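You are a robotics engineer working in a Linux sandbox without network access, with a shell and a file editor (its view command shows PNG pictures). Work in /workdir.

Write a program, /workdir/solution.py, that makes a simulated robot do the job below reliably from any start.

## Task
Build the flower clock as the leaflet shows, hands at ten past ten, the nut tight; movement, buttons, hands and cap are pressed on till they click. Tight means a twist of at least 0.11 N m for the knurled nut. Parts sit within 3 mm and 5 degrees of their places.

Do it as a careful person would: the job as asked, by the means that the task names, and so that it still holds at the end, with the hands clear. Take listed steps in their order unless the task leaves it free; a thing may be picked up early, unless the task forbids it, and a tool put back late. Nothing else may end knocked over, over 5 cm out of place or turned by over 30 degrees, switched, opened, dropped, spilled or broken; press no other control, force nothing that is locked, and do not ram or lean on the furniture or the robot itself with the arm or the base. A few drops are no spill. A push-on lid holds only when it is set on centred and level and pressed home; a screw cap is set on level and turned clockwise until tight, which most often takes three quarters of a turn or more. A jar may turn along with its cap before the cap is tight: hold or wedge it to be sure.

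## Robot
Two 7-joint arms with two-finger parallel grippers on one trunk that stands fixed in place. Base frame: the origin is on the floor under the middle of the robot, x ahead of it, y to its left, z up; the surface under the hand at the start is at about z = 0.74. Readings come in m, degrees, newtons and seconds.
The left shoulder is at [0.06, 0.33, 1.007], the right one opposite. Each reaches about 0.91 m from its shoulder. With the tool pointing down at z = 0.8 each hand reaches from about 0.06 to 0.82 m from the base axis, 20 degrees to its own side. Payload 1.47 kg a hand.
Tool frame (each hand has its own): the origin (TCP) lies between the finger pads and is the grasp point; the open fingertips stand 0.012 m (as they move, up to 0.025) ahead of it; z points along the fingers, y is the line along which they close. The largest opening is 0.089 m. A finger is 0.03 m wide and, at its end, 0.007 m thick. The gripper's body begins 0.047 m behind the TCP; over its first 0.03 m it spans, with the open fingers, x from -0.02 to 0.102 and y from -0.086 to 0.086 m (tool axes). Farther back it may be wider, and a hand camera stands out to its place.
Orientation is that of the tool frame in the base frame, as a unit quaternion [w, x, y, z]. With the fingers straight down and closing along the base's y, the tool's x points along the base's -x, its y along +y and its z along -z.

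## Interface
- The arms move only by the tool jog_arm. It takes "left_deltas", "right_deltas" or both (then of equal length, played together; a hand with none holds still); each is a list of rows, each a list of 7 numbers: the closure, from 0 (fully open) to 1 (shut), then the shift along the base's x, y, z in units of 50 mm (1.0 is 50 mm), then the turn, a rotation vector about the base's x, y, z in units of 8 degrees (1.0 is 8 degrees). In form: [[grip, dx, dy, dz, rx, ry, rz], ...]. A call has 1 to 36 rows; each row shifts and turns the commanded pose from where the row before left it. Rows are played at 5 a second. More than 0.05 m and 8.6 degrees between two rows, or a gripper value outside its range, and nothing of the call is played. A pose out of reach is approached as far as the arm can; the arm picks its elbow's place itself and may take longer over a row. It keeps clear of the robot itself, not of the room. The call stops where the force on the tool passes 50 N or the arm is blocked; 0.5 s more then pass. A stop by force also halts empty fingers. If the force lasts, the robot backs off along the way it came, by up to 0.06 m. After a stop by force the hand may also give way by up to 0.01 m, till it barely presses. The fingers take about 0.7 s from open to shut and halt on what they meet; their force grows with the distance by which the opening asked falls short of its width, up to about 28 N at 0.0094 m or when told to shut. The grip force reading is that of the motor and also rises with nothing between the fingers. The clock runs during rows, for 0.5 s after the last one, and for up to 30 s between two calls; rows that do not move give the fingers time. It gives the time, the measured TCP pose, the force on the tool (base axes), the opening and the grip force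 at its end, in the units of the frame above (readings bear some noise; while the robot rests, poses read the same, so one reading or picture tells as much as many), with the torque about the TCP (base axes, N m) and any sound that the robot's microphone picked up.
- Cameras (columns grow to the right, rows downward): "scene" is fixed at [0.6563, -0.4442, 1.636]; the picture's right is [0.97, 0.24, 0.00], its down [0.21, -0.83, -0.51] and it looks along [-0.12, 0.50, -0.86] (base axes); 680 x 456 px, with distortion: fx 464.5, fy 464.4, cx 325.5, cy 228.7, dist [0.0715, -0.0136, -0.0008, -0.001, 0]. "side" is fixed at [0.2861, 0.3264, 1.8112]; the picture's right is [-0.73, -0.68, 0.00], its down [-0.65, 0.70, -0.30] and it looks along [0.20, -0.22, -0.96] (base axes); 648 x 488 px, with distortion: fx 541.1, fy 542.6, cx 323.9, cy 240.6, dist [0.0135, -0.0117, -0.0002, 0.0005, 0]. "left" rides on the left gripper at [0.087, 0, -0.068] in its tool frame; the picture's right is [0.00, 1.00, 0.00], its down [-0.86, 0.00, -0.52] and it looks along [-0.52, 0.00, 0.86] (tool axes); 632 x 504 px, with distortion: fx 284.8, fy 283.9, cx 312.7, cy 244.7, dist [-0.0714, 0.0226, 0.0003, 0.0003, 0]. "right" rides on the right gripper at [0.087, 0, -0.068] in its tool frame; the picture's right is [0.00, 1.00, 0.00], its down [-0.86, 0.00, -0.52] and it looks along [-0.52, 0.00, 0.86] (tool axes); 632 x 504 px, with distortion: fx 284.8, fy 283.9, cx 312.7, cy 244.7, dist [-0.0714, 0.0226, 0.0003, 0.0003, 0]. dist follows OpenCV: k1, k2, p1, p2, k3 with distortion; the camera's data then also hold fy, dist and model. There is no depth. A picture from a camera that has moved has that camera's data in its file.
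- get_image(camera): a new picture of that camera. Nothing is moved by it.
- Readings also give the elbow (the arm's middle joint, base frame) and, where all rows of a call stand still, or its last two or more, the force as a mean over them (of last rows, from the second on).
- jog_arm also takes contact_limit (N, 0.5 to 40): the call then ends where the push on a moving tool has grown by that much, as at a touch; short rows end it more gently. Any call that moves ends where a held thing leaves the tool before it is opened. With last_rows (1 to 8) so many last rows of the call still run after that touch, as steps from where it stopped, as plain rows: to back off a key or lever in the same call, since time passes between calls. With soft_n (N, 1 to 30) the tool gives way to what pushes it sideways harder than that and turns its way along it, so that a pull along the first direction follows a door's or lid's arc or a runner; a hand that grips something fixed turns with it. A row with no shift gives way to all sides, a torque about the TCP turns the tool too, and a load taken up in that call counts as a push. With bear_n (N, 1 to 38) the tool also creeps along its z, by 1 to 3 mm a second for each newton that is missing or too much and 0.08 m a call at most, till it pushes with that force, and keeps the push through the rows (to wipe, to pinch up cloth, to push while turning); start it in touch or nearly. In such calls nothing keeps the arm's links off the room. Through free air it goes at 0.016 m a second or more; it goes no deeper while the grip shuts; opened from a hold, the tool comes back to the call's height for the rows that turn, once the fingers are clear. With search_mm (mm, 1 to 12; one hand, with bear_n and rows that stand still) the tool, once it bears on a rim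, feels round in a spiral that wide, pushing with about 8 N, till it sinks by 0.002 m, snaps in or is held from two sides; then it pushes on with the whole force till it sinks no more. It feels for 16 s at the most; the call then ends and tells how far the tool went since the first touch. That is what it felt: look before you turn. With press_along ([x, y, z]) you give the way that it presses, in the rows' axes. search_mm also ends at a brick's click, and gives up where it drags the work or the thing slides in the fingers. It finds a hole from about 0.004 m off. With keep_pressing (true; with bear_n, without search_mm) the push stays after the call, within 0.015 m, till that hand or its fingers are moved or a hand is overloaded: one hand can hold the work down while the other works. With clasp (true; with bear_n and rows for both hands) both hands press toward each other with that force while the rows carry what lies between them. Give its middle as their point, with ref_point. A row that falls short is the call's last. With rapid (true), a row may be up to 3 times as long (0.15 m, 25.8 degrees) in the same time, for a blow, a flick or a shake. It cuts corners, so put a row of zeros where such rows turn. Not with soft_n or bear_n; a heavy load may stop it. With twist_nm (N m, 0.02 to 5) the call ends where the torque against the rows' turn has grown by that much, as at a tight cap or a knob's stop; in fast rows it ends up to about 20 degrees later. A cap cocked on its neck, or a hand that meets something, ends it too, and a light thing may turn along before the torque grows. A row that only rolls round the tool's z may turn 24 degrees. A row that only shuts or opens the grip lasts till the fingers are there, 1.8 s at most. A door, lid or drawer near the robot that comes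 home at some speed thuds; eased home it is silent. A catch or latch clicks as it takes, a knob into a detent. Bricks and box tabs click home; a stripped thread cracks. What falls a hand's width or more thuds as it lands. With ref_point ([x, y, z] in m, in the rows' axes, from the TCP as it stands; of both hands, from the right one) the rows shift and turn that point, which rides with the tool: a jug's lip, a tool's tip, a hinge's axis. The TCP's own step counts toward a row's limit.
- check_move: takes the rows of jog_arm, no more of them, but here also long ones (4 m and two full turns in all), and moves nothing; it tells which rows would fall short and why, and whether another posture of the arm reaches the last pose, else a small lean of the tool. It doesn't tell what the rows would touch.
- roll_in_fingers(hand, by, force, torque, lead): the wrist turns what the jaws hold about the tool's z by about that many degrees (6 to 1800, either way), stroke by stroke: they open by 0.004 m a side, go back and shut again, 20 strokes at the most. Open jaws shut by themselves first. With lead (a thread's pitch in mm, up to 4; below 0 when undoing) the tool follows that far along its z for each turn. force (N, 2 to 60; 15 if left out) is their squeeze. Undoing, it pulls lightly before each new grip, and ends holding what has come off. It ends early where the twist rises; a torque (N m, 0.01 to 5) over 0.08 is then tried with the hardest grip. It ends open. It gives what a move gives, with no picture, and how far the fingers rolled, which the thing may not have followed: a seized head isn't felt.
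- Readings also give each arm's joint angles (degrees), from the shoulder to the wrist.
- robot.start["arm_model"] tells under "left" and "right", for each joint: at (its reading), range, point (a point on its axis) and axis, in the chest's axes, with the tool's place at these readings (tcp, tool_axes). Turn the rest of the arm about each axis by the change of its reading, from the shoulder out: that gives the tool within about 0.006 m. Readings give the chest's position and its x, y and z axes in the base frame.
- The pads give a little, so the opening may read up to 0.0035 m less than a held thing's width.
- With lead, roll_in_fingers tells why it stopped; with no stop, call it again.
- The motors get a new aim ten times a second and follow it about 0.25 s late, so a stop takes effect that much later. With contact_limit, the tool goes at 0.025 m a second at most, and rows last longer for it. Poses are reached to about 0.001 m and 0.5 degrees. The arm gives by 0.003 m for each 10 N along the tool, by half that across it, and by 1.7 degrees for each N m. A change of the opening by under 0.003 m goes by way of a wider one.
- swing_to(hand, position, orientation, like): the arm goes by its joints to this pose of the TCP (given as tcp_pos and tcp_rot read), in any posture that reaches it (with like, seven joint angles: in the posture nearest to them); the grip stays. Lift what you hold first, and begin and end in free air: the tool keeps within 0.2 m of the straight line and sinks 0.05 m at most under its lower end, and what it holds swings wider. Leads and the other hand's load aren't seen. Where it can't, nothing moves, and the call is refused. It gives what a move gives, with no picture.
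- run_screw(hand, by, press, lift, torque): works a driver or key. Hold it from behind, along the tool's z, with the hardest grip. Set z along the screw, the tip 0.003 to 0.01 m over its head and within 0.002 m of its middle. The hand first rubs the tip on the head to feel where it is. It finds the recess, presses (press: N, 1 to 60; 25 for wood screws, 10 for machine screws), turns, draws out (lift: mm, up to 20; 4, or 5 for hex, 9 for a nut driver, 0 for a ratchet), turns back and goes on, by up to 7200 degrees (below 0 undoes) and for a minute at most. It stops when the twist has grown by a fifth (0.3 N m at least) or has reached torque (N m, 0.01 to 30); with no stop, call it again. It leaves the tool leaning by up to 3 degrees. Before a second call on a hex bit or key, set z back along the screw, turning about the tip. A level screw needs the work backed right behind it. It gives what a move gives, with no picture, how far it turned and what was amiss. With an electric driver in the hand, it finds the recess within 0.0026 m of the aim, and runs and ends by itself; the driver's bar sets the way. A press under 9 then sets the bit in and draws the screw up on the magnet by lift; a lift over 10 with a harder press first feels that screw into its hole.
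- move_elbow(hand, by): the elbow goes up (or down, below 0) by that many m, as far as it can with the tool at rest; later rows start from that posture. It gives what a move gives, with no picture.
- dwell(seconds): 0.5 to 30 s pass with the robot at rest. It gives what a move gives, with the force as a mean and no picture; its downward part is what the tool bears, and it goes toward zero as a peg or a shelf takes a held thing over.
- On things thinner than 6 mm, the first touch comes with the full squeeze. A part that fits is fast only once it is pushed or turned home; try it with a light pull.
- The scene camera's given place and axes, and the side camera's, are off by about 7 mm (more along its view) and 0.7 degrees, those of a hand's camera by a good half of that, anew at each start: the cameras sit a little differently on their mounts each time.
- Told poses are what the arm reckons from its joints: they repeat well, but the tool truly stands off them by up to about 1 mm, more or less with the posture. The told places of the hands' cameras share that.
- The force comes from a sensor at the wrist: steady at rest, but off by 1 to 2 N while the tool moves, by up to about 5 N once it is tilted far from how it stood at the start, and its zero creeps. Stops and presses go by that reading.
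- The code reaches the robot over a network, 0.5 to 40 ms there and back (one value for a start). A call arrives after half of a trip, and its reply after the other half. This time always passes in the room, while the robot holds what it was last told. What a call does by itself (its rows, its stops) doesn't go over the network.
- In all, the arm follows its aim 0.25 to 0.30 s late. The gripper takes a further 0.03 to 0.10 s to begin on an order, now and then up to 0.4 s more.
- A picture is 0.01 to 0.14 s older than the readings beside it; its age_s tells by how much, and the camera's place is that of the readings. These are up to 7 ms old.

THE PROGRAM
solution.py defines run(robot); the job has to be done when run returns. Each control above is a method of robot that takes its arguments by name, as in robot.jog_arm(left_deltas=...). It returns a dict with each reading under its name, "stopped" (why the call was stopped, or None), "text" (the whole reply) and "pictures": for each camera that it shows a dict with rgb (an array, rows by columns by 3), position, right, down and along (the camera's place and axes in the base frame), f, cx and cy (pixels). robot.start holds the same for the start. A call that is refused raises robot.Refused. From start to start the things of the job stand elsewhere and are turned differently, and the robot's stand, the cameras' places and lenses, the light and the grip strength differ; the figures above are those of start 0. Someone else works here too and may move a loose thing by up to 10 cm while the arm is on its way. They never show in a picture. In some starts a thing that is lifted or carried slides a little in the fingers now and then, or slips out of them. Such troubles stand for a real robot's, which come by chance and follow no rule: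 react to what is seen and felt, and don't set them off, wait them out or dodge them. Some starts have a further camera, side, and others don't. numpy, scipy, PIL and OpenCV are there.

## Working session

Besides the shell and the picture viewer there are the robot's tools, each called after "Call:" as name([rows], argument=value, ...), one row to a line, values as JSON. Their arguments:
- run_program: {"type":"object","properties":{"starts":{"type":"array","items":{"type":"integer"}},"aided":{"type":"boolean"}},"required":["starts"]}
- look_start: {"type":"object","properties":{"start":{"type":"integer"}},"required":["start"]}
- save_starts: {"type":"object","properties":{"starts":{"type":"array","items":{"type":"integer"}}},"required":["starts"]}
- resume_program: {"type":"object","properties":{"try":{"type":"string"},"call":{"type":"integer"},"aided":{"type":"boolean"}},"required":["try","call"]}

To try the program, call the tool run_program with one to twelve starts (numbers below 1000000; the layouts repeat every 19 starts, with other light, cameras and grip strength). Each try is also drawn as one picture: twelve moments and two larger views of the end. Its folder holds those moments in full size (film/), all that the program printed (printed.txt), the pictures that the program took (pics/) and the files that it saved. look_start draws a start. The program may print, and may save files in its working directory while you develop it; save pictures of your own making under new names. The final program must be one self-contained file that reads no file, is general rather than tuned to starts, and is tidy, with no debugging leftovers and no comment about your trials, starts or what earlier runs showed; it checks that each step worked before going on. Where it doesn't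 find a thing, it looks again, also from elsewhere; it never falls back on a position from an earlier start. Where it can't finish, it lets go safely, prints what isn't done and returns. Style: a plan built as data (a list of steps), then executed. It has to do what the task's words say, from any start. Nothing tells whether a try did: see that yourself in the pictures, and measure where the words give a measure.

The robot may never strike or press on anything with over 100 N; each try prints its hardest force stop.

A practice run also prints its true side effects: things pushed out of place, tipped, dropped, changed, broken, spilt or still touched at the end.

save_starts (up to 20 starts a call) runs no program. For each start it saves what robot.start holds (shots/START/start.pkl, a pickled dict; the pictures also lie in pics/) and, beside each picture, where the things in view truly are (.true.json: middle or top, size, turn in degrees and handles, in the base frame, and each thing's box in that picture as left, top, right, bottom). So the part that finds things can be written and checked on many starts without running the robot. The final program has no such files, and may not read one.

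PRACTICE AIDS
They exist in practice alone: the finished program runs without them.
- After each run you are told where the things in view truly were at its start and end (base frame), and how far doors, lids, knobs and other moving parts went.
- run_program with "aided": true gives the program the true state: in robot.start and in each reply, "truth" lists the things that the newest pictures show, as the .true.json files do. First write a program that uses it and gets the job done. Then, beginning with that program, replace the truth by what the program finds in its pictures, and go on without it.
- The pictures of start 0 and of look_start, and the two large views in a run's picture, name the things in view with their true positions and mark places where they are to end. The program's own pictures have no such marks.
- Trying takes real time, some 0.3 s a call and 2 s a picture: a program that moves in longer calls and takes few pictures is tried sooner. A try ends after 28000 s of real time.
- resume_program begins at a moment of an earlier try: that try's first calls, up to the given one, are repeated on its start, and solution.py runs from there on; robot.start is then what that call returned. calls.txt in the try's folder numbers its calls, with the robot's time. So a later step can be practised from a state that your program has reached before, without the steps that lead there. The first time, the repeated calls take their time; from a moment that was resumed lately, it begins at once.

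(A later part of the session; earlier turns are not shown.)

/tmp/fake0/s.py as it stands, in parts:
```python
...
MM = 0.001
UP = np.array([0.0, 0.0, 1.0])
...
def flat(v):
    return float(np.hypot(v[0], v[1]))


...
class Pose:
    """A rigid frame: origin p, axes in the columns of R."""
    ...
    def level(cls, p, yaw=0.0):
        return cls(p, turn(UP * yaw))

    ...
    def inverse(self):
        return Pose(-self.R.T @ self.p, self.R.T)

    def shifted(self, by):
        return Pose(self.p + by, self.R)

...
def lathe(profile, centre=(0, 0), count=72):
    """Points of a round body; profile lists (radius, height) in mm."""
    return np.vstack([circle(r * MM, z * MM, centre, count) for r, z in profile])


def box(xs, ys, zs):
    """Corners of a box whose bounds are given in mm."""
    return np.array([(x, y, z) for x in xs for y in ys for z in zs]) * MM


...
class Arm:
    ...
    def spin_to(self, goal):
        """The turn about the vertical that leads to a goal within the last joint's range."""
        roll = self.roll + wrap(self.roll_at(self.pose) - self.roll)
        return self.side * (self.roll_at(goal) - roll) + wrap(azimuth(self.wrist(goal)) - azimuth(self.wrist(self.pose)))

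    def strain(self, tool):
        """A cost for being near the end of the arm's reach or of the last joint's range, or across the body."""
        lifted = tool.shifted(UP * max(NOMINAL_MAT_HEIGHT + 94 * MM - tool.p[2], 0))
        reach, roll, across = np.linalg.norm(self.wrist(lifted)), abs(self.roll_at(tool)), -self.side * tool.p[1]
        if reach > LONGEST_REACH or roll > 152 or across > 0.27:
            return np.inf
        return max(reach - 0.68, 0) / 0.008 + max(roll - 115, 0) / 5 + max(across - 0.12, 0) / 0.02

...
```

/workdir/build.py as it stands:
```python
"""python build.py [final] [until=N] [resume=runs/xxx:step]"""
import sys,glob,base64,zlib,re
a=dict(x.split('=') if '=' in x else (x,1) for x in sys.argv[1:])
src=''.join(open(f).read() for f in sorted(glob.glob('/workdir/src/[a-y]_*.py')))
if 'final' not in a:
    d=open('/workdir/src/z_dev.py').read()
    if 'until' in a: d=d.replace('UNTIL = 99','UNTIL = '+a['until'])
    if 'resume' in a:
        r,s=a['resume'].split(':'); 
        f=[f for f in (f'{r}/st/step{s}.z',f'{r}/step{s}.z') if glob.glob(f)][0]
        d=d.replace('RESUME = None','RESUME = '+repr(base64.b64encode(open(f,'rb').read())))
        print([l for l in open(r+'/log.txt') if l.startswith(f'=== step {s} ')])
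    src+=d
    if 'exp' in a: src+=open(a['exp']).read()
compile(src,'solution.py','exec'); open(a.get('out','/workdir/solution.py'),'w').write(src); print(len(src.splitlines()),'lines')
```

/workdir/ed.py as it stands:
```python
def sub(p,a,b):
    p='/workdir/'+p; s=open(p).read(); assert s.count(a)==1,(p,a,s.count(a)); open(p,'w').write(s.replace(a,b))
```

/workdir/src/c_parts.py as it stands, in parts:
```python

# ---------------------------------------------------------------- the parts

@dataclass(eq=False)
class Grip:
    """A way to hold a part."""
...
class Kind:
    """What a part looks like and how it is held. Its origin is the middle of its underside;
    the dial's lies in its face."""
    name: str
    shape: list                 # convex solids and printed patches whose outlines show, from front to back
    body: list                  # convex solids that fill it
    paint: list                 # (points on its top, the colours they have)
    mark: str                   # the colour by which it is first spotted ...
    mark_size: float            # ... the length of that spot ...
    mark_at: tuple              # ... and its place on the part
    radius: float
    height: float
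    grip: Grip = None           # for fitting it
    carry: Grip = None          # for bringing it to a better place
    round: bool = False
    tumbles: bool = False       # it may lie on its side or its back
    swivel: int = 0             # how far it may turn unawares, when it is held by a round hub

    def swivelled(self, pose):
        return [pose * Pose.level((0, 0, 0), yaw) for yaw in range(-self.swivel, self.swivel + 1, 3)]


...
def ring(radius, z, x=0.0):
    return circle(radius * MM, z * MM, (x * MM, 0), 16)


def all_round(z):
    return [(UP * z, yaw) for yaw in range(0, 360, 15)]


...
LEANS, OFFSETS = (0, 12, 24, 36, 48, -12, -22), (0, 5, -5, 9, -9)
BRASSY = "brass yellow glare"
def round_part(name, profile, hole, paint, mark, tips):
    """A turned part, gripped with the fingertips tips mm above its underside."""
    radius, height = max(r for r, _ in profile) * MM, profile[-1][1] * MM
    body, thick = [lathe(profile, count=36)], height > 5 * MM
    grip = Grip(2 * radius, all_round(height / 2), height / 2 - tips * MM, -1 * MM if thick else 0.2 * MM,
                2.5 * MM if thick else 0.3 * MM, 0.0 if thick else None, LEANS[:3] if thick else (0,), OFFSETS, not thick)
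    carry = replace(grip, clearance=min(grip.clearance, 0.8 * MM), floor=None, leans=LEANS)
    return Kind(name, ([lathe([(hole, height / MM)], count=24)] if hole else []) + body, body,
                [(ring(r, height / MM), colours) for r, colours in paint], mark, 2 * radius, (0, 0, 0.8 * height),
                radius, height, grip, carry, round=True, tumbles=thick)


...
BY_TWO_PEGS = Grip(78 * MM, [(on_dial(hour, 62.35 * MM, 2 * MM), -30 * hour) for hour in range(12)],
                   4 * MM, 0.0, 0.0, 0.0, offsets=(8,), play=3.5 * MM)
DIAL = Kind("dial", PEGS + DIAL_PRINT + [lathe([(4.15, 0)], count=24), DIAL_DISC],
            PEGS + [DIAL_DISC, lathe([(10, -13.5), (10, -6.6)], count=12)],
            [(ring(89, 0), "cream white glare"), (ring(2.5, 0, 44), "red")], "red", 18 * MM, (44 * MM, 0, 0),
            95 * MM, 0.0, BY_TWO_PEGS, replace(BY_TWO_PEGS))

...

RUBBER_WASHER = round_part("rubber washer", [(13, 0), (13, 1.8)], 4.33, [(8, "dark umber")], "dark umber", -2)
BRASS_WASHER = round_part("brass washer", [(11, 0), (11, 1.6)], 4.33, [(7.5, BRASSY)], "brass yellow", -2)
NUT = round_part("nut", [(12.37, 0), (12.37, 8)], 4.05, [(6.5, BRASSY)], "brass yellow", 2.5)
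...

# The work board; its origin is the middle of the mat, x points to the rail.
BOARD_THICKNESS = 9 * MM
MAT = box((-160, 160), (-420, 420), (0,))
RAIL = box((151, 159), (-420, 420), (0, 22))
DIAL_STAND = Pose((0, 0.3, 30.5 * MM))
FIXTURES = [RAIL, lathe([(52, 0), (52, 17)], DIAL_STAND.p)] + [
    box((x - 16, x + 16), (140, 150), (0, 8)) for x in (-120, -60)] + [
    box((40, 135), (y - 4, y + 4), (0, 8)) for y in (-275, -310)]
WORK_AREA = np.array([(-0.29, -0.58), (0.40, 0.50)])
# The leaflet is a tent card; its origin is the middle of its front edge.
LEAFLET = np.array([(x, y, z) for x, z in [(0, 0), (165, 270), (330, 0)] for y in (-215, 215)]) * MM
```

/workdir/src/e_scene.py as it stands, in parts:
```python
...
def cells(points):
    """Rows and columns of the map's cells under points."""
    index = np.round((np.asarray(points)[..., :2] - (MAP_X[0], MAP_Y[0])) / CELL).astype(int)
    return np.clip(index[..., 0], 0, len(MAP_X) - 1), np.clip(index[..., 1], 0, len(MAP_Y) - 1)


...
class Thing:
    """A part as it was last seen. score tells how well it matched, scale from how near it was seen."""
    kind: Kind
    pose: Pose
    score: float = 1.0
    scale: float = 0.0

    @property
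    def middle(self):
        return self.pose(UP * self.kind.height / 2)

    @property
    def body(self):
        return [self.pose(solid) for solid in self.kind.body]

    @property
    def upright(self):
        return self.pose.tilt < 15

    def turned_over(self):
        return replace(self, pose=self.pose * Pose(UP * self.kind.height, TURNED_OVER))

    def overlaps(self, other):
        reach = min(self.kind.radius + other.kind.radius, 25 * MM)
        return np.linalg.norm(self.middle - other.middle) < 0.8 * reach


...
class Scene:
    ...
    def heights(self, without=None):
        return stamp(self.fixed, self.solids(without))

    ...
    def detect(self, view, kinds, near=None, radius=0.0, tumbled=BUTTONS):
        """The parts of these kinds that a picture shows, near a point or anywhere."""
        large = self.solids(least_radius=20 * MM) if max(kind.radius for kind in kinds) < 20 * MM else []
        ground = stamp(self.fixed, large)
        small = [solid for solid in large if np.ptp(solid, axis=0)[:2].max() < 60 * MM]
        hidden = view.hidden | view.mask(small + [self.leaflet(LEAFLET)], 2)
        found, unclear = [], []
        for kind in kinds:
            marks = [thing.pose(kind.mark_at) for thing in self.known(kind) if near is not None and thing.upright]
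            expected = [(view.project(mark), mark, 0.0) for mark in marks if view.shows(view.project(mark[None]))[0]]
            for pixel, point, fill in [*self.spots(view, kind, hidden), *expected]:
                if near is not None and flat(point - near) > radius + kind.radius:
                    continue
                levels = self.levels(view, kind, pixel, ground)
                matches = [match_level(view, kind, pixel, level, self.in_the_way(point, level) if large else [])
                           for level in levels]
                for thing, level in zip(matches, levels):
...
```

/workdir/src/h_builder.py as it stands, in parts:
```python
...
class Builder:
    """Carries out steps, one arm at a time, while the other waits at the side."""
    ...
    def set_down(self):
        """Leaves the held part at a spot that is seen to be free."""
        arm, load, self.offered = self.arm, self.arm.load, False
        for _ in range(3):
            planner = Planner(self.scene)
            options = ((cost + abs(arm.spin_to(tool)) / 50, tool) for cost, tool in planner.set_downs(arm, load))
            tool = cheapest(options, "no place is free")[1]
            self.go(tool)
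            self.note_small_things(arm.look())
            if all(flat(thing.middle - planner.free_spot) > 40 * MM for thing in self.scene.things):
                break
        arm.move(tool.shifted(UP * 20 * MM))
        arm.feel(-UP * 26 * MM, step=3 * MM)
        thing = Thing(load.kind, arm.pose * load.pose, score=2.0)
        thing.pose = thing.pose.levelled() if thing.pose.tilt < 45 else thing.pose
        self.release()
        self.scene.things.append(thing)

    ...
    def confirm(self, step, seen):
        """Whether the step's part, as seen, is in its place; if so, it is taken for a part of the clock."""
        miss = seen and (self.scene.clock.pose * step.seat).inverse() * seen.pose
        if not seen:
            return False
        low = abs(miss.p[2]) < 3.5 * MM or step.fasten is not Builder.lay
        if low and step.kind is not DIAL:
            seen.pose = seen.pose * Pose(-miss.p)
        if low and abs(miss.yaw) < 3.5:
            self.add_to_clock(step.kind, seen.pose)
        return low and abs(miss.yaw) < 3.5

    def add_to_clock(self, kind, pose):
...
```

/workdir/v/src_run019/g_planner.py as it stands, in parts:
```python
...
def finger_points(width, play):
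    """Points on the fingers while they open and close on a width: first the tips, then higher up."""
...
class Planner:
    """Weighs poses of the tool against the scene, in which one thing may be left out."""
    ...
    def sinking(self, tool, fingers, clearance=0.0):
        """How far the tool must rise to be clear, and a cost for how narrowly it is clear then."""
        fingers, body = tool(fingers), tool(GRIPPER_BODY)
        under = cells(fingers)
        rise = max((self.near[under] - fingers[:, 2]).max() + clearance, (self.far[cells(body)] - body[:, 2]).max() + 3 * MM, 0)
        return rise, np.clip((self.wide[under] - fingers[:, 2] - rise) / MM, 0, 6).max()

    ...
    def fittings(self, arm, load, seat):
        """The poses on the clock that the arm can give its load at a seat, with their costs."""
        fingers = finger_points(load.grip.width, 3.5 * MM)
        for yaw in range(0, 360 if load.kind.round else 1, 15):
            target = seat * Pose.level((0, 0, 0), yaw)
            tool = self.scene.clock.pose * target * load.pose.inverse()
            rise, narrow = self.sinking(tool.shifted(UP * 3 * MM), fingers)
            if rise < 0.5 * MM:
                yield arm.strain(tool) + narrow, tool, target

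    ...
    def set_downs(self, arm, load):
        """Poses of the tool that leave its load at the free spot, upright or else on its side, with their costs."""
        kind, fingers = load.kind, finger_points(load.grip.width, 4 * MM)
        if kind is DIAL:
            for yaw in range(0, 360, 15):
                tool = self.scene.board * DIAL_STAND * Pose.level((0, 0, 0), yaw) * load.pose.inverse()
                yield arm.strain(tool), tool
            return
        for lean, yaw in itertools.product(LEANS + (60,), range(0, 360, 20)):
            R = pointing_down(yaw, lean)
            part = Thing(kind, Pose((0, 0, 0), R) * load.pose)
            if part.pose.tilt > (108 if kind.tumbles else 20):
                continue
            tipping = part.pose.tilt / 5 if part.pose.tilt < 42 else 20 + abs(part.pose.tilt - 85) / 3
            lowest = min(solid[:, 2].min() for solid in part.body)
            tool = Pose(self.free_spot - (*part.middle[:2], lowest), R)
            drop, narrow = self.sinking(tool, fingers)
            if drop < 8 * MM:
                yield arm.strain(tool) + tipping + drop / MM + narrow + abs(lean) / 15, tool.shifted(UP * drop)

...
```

```bash
cd /workdir; ./L 019_start2 "left the tool" 9 3 2; echo; ./L 019_start5 "left the tool" 9 3; echo; ./L 019_start0 "left the tool" 5 5
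```

```text
 see_clock: True (493.2 120.2 748.4) y-0.3 t0.1 [sup 0.83 n1237 b-0.00]
70 127s l travel 9r d(-31.2 309.5 1.3) a35 -> (495.6 490.5 842.4) F[0.0,-0.2,-0.2] w85.6 g0.0 q5,-1,-105 
 inspect: dial (503.2 419.8 778.7) y34.8 t0.0 s1.00 -> dial (503.0 419.6 778.3) y34.8 t0.0 s1.00
 plan_grasp: dial (503.0 419.6 778.3) y34.8 t0.0 s1.00: left grip (497.1 489.7 794.3) yaw 95 lean 0 in(70.4 -0.0 16.0) ground True play 0.0035
72 128s l grasp.travel 2r d(-0.1 -1.0 -1.4) -> (496.1 488.9 841.0) F[0.0,-0.2,-0.2] w85.6 g0.0 q5,-1,-104 
73 130s l grasp.move 3r d(-0.6 0.4 -32.8) -> (495.3 489.8 808.4) F[0.1,-0.1,-0.2] w85.6 g0.2 q5,-2,-104 
74 132s l grasp.feel 11r d(0.2 -0.5 -19.2) cl2.0 -> (495.5 489.8 791.8) F[0.1,-0.1,0.2] w85.6 g0.6 q5,-2,-104 STOP11 
75 133s l grasp.shift 2r d(0.0 0.0 2.5) -> (495.2 489.9 793.9) F[-0.2,-0.2,-0.1] w85.6 g0.0 q5,-2,-104 
76 135s l grasp.close_on 1r d(0.0 0.0 0.0) -> (495.9 490.2 794.9) F[-0.5,-0.4,2.3] w78.0 g27.8 q5,-2,-104 
77 136s l bring.travel 13r d(31.2 -309.7 51.0) a35 -> (494.9 489.8 844.7) F[-0.9,-0.7,-1.4] Tz0.05 w2.0 g3.0 q5,-1,-105 STOP5 the held thing left the 
78 137s l open_to 1r d(0.0 0.0 0.0) -> (495.9 489.7 845.8) F[-0.1,0.0,-0.1] w10.0 g0.1 q5,-1,-105 
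79 138s l travel 1r d(0.0 0.0 0.0) -> (495.9 489.7 845.7) F[-0.1,-0.1,-0.1] w10.0 g0.0 q5,-1,-105 
80 141s l find_clock.look_from.travel 11r d(35.6 -370.3 102.5) a58 -> (531.8 119.7 949.0) F[0.0,-0.1,-0.2] w88.8 g0.0 q26,-6,-116 
--
=== step 3 brass washer after call 110
 plan_grasp: brass washer (442.7 265.2 756.3) y0.0 t0.0 s1.00: left grip (442.7 265.2 779.2) yaw 165 lean 0 in(0.0 0.0 22.9) ground False play 0.006
111 186s l travel 15r d(-85.7 85.1 1.0) a104 -> (441.3 265.5 842.5) F[0.1,-0.2,-0.4] w34.4 g0.1 q11,1,-7 
 inspect: brass washer (442.7 265.2 756.3) y0.0 t0.0 s1.00 -> brass washer (442.4 265.2 756.3) y-0.0 t0.0 s0.95
 plan_grasp: brass washer (442.4 265.2 756.3) y-0.0 t0.0 s0.95: left grip (442.4 265.2 779.2) yaw 165 lean 0 in(0.0 0.0 22.9) ground False play 0.006
113 188s l grasp.travel 2r d(-0.7 -0.7 -1.4) -> (440.6 264.8 841.1) F[0.2,0.0,-0.2] w34.4 g0.0 q11,1,-6 
114 189s l grasp.move 4r d(0.1 -0.1 -47.9) -> (440.3 264.6 793.2) F[0.1,-0.2,-0.1] w34.4 g0.1 q11,-1,-4 
115 191s l grasp.feel 9r d(0.4 0.1 -14.0) cl2.0 -> (441.2 264.8 778.6) F[0.1,-0.1,-0.1] w34.4 g0.0 q11,-2,-3 
116 192s l grasp.close_on 1r d(0.0 0.0 0.0) -> (441.5 264.7 778.7) F[0.1,-0.1,-0.2] w21.2 g3.4 q11,-2,-4 
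117 194s l bring.travel 10r d(49.6 -145.2 62.2) a1 -> (441.9 264.7 807.0) F[0.4,-0.2,0.1] w20.4 g1.1 q11,-0,-5 STOP4 the held thing left the tool; 
118 195s l caught 4r d(0.0 0.0 3.0) -> (441.3 265.1 807.8) F[0.0,0.0,-0.5] w20.4 g1.6 q11,-0,-5 
119 198s l set_down.travel 14r d(-13.0 -371.6 33.1) a5 -> (427.7 -106.9 840.4) F[-0.2,-0.1,-0.3] w20.4 g1.9 q24,-15,40 
120 200s l set_down.move 4r d(0.6 0.4 -47.1) -> (428.0 -106.6 793.6) F[0.2,0.0,-0.1] w20.4 g1.7 q22,-17,41 

 seen_at: movement (596.0 120.5 779.3) y1.3 t0.1 s0.07 miss (-0.1 -1.2 21.1) y0.5 t0.0 [sup 0.29 n374 b-0.37]
 plan_grasp: movement (506.4 0.2 751.9) y-40.1 t0.0 s2.00: left grip (506.4 0.2 780.4) yaw 140 lean 0 in(0.0 -0.0 28.5) ground False play 0.006
68 124s l travel 7r d(-90.0 -122.0 1.6) a19 -> (505.0 -1.0 842.1) F[0.0,0.0,0.0] w68.0 g0.1 q7,-4,-1 
 inspect: movement (506.4 0.2 751.9) y-40.1 t0.0 s2.00 -> movement (507.2 2.1 749.0) y-40.4 t0.0 s0.80
 plan_grasp: movement (507.2 2.1 749.0) y-40.4 t0.0 s0.80: left grip (507.2 2.1 777.5) yaw 140 lean 0 in(0.0 0.0 28.5) ground False play 0.006
70 126s l grasp.travel 2r d(1.2 2.3 -0.9) a1 -> (505.9 1.7 841.2) F[-0.1,-0.1,0.1] w68.0 g0.1 q7,-4,-2 
71 128s l grasp.move 4r d(0.1 -0.4 -49.8) -> (506.4 1.8 791.7) F[-0.1,0.3,0.1] w68.0 g0.1 q7,-5,-1 
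72 130s l grasp.feel 9r d(-0.4 -0.5 -14.3) cl2.0 -> (505.2 0.3 777.1) F[0.1,0.2,0.0] w68.0 g0.0 q7,-5,-1 
73 132s l grasp.close_on 1r d(0.0 0.0 0.0) -> (505.6 0.4 777.5) F[-0.2,0.2,0.1] Tz-0.02 w56.1 g28.0 q7,-5,-1 
74 133s l bring.travel 11r d(89.3 120.5 67.8) a41 -> (508.3 3.3 845.3) F[1.7,0.1,-0.1] Tz-0.02 w0.0 g23.1 q7,-4,0 STOP7 the held thing left the tool; 
75 134s l open_to 1r d(0.0 0.0 0.0) -> (508.5 4.5 845.0) F[0.0,0.0,0.1] w8.2 g0.1 q7,-4,0 
76 135s l travel 1r d(0.0 0.0 0.0) -> (508.5 4.5 845.1) F[0.1,0.1,0.0] w8.2 g0.1 q7,-4,0 
77 139s l find_clock.look_from.travel 15r d(122.5 113.9 103.6) a102 -> (631.3 117.9 949.0) F[0.1,0.0,-0.1] w88.7 g0.0 q20,-11,-114 

 gap: 36.5 off (-0.9 0.6 36.5)
91 161s l bring.feel 8r d(0.9 -0.6 -27.7) cl2.0 -> (543.1 119.3 814.3) F[-0.4,-0.4,0.1] w20.8 g2.6 q17,-10,0 
 see_load: (-0.9 -0.2 23.0) y-15.0 t179.7 world (544.0 119.5 791.3) y-15.0 t0.1 [sup 0.75 n96 b-0.14]
 see_clock: True (544.1 119.1 782.1) y0.1 t0.1 [sup 0.97 n751 b-0.12]
 gap: 9.2 off (-0.1 0.4 9.2)
93 162s l settles.feel 9r d(0.1 -0.4 -12.2) cl2.0 -> (543.1 119.4 808.6) F[0.2,-0.5,-0.2] w20.4 g1.0 q17,-10,1 STOP6 the held thing left the tool; 
 gap: 3.7 off (-0.1 0.4 3.7)
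94 163s l release.open_to 1r d(0.0 0.0 0.0) -> (543.0 119.5 808.9) F[0.1,-0.2,0.1] w29.2 g0.0 q17,-10,1 
95 165s l on_seat.travel 4r d(0.0 0.0 32.9) -> (543.1 119.1 842.0) F[-0.1,0.0,0.0] w29.2 g0.1 q18,-8,-1 
 see_clock: True (544.3 118.9 782.4) y0.1 t0.1 [sup 0.98 n682 b-0.08]
 seen_at: brass washer (544.2 119.0 783.5) y0.1 t0.1 s1.00 miss (-0.1 0.1 1.1) y0.0 t0.0 [sup 1.00 n44 b0.07]
```

```bash
cd /workdir; cat > /tmp/e1.py <<'EOF'
from ed import sub
sub('src/c_parts.py','''    swivel: int = 0             # how far it may turn unawares, when it is held by a round hub
''','''    swivel: int = 0             # how far it may turn unawares, when it is held by a round hub
    stands: tuple = ()          # the places on the board where alone it may be put down
''')
sub('src/c_parts.py','''    grip = Grip(2 * radius, all_round(height / 2), height / 2 - tips * MM, -1 * MM if thick else 0.2 * MM,
                2.5 * MM if thick else 0.3 * MM, 0.0 if thick else None, LEANS[:3] if thick else (0,), OFFSETS, not thick)
    carry = replace(grip, clearance=min(grip.clearance, 0.8 * MM), floor=None, leans=LEANS)
    return Kind(name, ([lathe([(hole, height / MM)], count=24)] if hole else []) + body, body,
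                [(ring(r, height / MM), colours) for r, colours in paint], mark, 2 * radius, (0, 0, 0.8 * height),
                radius, height, grip, carry, round=True, tumbles=thick)
''','''    grip = Grip(2 * radius, all_round(height / 2), height / 2 - tips * MM, -1 * MM, 2.5 * MM, 0.0, LEANS[:3], OFFSETS)
    if not thick:
        grip = replace(grip, least_bite=2.2 * MM, clearance=1.5 * MM, floor=None, leans=(0,), gentle=True)
    carry = replace(grip, clearance=0.8 * MM, floor=None, leans=LEANS)
    return Kind(name, ([lathe([(hole, height / MM)], count=24)] if hole else []) + body, body,
                [(ring(r, height / MM), colours) for r, colours in paint], mark, 2 * radius, (0, 0, 0.8 * height),
                radius, height, grip, carry, round=True, tumbles=thick, stands=() if thick else WASHER_STANDS)
''')
board='''# The work board; its origin is the middle of the mat, x points to the rail.
BOARD_THICKNESS = 9 * MM
MAT = box((-160, 160), (-420, 420), (0,))
RAIL = box((151, 159), (-420, 420), (0, 22))
DIAL_STAND = Pose((0, 0.3, 30.5 * MM))
FIXTURES = [RAIL, lathe([(52, 0), (52, 17)], DIAL_STAND.p)] + [
    box((x - 16, x + 16), (140, 150), (0, 8)) for x in (-120, -60)] + [
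    box((40, 135), (y - 4, y + 4), (0, 8)) for y in (-275, -310)]
WORK_AREA = np.array([(-0.29, -0.58), (0.40, 0.50)])
# The leaflet is a tent card; its origin is the middle of its front edge.
LEAFLET = np.array([(x, y, z) for x, z in [(0, 0), (165, 270), (330, 0)] for y in (-215, 215)]) * MM
'''
sub('src/c_parts.py','\n'+board,'')
board=board.replace('''FIXTURES = [RAIL, lathe([(52, 0), (52, 17)], DIAL_STAND.p)] + [
    box((x - 16, x + 16), (140, 150), (0, 8)) for x in (-120, -60)] + [
    box((40, 135), (y - 4, y + 4), (0, 8)) for y in (-275, -310)]
''','''WASHER_STANDS = (Pose((-0.12, 0.145, 8 * MM)), Pose((-0.06, 0.145, 8 * MM)))
FIXTURES = [RAIL, lathe([(52, 0), (52, 17)], DIAL_STAND.p),
            *(stand(box((-16, 16), (-5, 5), (-8, 0))) for stand in WASHER_STANDS),
            *(box((40, 135), (y - 4, y + 4), (0, 8)) for y in (-275, -310))]
''')
sub('src/c_parts.py','''# ---------------------------------------------------------------- the parts

''','''# ---------------------------------------------------------------- the board and the parts

'''+board+'\n\n')
sub('src/c_parts.py','95 * MM, 0.0, BY_TWO_PEGS, replace(BY_TWO_PEGS))','95 * MM, 0.0, BY_TWO_PEGS, replace(BY_TWO_PEGS), stands=(DIAL_STAND,))')
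sub('src/c_parts.py','"dark umber", -2)','"dark umber", -5)')
sub('src/c_parts.py','[(7.5, BRASSY)], "brass yellow", -2)','[(7.5, BRASSY)], "brass yellow", -3)')
sub('src/e_scene.py','''        reach = min(self.kind.radius + other.kind.radius, 25 * MM)
        return np.linalg.norm(self.middle - other.middle) < 0.8 * reach
''','''        reach = 0.8 * min(self.kind.radius + other.kind.radius, 25 * MM)
        same_mark = self.kind is other.kind and flat(self.mark - other.mark) < 15 * MM
        return same_mark or np.linalg.norm(self.middle - other.middle) < reach
''')
sub('src/e_scene.py','''    @property
    def body(self):
''','''    @property
    def mark(self):
        return self.pose(self.kind.mark_at)

    @property
    def body(self):
''')
sub('src/e_scene.py','marks = [thing.pose(kind.mark_at) for thing in','marks = [thing.mark for thing in')
sub('src/g_planner.py','''        fingers = finger_points(load.grip.width, 3.5 * MM)
        for yaw in range(0, 360 if load.kind.round else 1, 15):
            target = seat * Pose.level((0, 0, 0), yaw)
            tool = self.scene.clock.pose * target * load.pose.inverse()
            rise, narrow = self.sinking(tool.shifted(UP * 3 * MM), fingers)
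''','''        fingers = finger_points(load.grip.width, 3.5 * MM)
        short_of_seat = 3 * MM if load.kind.tumbles else 1 * MM + max(-load.pose.inverse()(fingers)[:, 2].min(), 2 * MM)
        for yaw in range(0, 360 if load.kind.round else 1, 15):
            target = seat * Pose.level((0, 0, 0), yaw)
            tool = self.scene.clock.pose * target * load.pose.inverse()
            rise, narrow = self.sinking(tool.shifted(UP * short_of_seat), fingers)
''')
sub('src/g_planner.py','''        """Poses of the tool that leave its load at the free spot, upright or else on its side, with their costs."""
        kind, fingers = load.kind, finger_points(load.grip.width, 4 * MM)
        if kind is DIAL:
            for yaw in range(0, 360, 15):
                tool = self.scene.board * DIAL_STAND * Pose.level((0, 0, 0), yaw) * load.pose.inverse()
                yield arm.strain(tool), tool
            return
        for lean, yaw in itertools.product(LEANS + (60,), range(0, 360, 20)):
''','''        """Poses of the tool that leave its load on a stand of its own or else at the free spot, upright
        or on its side, with their costs."""
        kind, fingers = load.kind, finger_points(load.grip.width, 4 * MM)
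        for stand, yaw in itertools.product(kind.stands, range(0, 360, 15)):
            place = self.scene.board * stand * Pose.level((0, 0, 0), yaw)
            tool = place * load.pose.inverse()
            drop, narrow = self.sinking(tool, fingers)
            if self.heights[cells(place.p)] < place.p[2] + 0.5 * MM:
                yield arm.strain(tool) + 3 * drop / MM + narrow, tool.shifted(UP * drop)
        for lean, yaw in itertools.product(() if kind.stands else LEANS + (60,), range(0, 360, 20)):
''')
sub('src/h_builder.py','''            planner = Planner(self.scene)
            options = ((cost + abs(arm.spin_to(tool)) / 50, tool) for cost, tool in planner.set_downs(arm, load))
''','''            options = ((cost + abs(arm.spin_to(tool)) / 50, tool) for cost, tool in Planner(self.scene).set_downs(arm, load))
''')
sub('src/h_builder.py','flat(thing.middle - planner.free_spot) > 40 * MM','flat(thing.middle - tool(load.pose.p)) > 40 * MM')
sub('src/h_builder.py','''        miss = seen and (self.scene.clock.pose * step.seat).inverse() * seen.pose
        if not seen:
            return False
        low = abs(miss.p[2]) < 3.5 * MM or step.fasten is not Builder.lay
        if low and step.kind is not DIAL:
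            seen.pose = seen.pose * Pose(-miss.p)
        if low and abs(miss.yaw) < 3.5:
            self.add_to_clock(step.kind, seen.pose)
        return low and abs(miss.yaw) < 3.5
''','''        if seen is None:
            return False
        miss, loose = (self.scene.clock.pose * step.seat).inverse() * seen.pose, step.fasten is Builder.lay
        if loose and abs(miss.p[2]) > 3.5 * MM or abs(miss.yaw) > (3 if loose else 5):
            return False
        self.add_to_clock(step.kind, seen.pose if step.kind is DIAL else seen.pose * Pose(-miss.p))
        return True
''')
EOF
PYTHONPATH=. python /tmp/e1.py && python build.py && (time python fake.py 0 until=6) 2>&1 | tail -8; grep -E "plan_grasp: (rubber|brass)" /tmp/fake0/log.txt | cut -c1-200; grep -E "plan_grasp.*(rubber|brass)" /tmp/fake0/log.txt | cut -c1-200
```

```text
1884 lines
true board [0.55 0.12 0.75]
Not done: yellow button at 1, pink button at 2, blue button at 3, purple button at 4, yellow button at 5, pink button at 6, blue button at 7, purple button at 8, yellow button at 9, pink button at 10, blue button at 11, hour hand, minute hand, cap
sim 289s real 19s cpu 19s calls 209 pics 44 0:32 1:21 2:29 3:26 4:123 5:21
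fast 2 thread -0.08

real	0m19.294s
user	0m18.857s
sys	0m0.621s
   plan_grasp 0.1s: rubber washer (431.1 264.5 758.1) y-0.0 t0.0 s0.88: left grip (431.1 264.5 777.9) yaw -165 lean 0 in(0.0 0.0 19.8) ground False play 0.006
   plan_grasp 0.1s: rubber washer (432.9 265.2 758.1) y-0.0 t0.0 s0.94: left grip (432.9 265.2 778.0) yaw 180 lean 0 in(0.0 0.0 19.8) ground False play 0.006
   plan_grasp 0.2s: brass washer (492.5 265.2 758.3) y-0.0 t0.0 s0.79: left grip (492.5 265.2 780.2) yaw 180 lean 0 in(0.0 -0.0 21.9) ground False play 0.003
   plan_grasp 0.1s: brass washer (493.1 265.0 758.2) y-0.0 t0.0 s0.86: left grip (493.1 265.0 780.2) yaw 180 lean 0 in(0.0 0.0 21.9) ground False play 0.006
```

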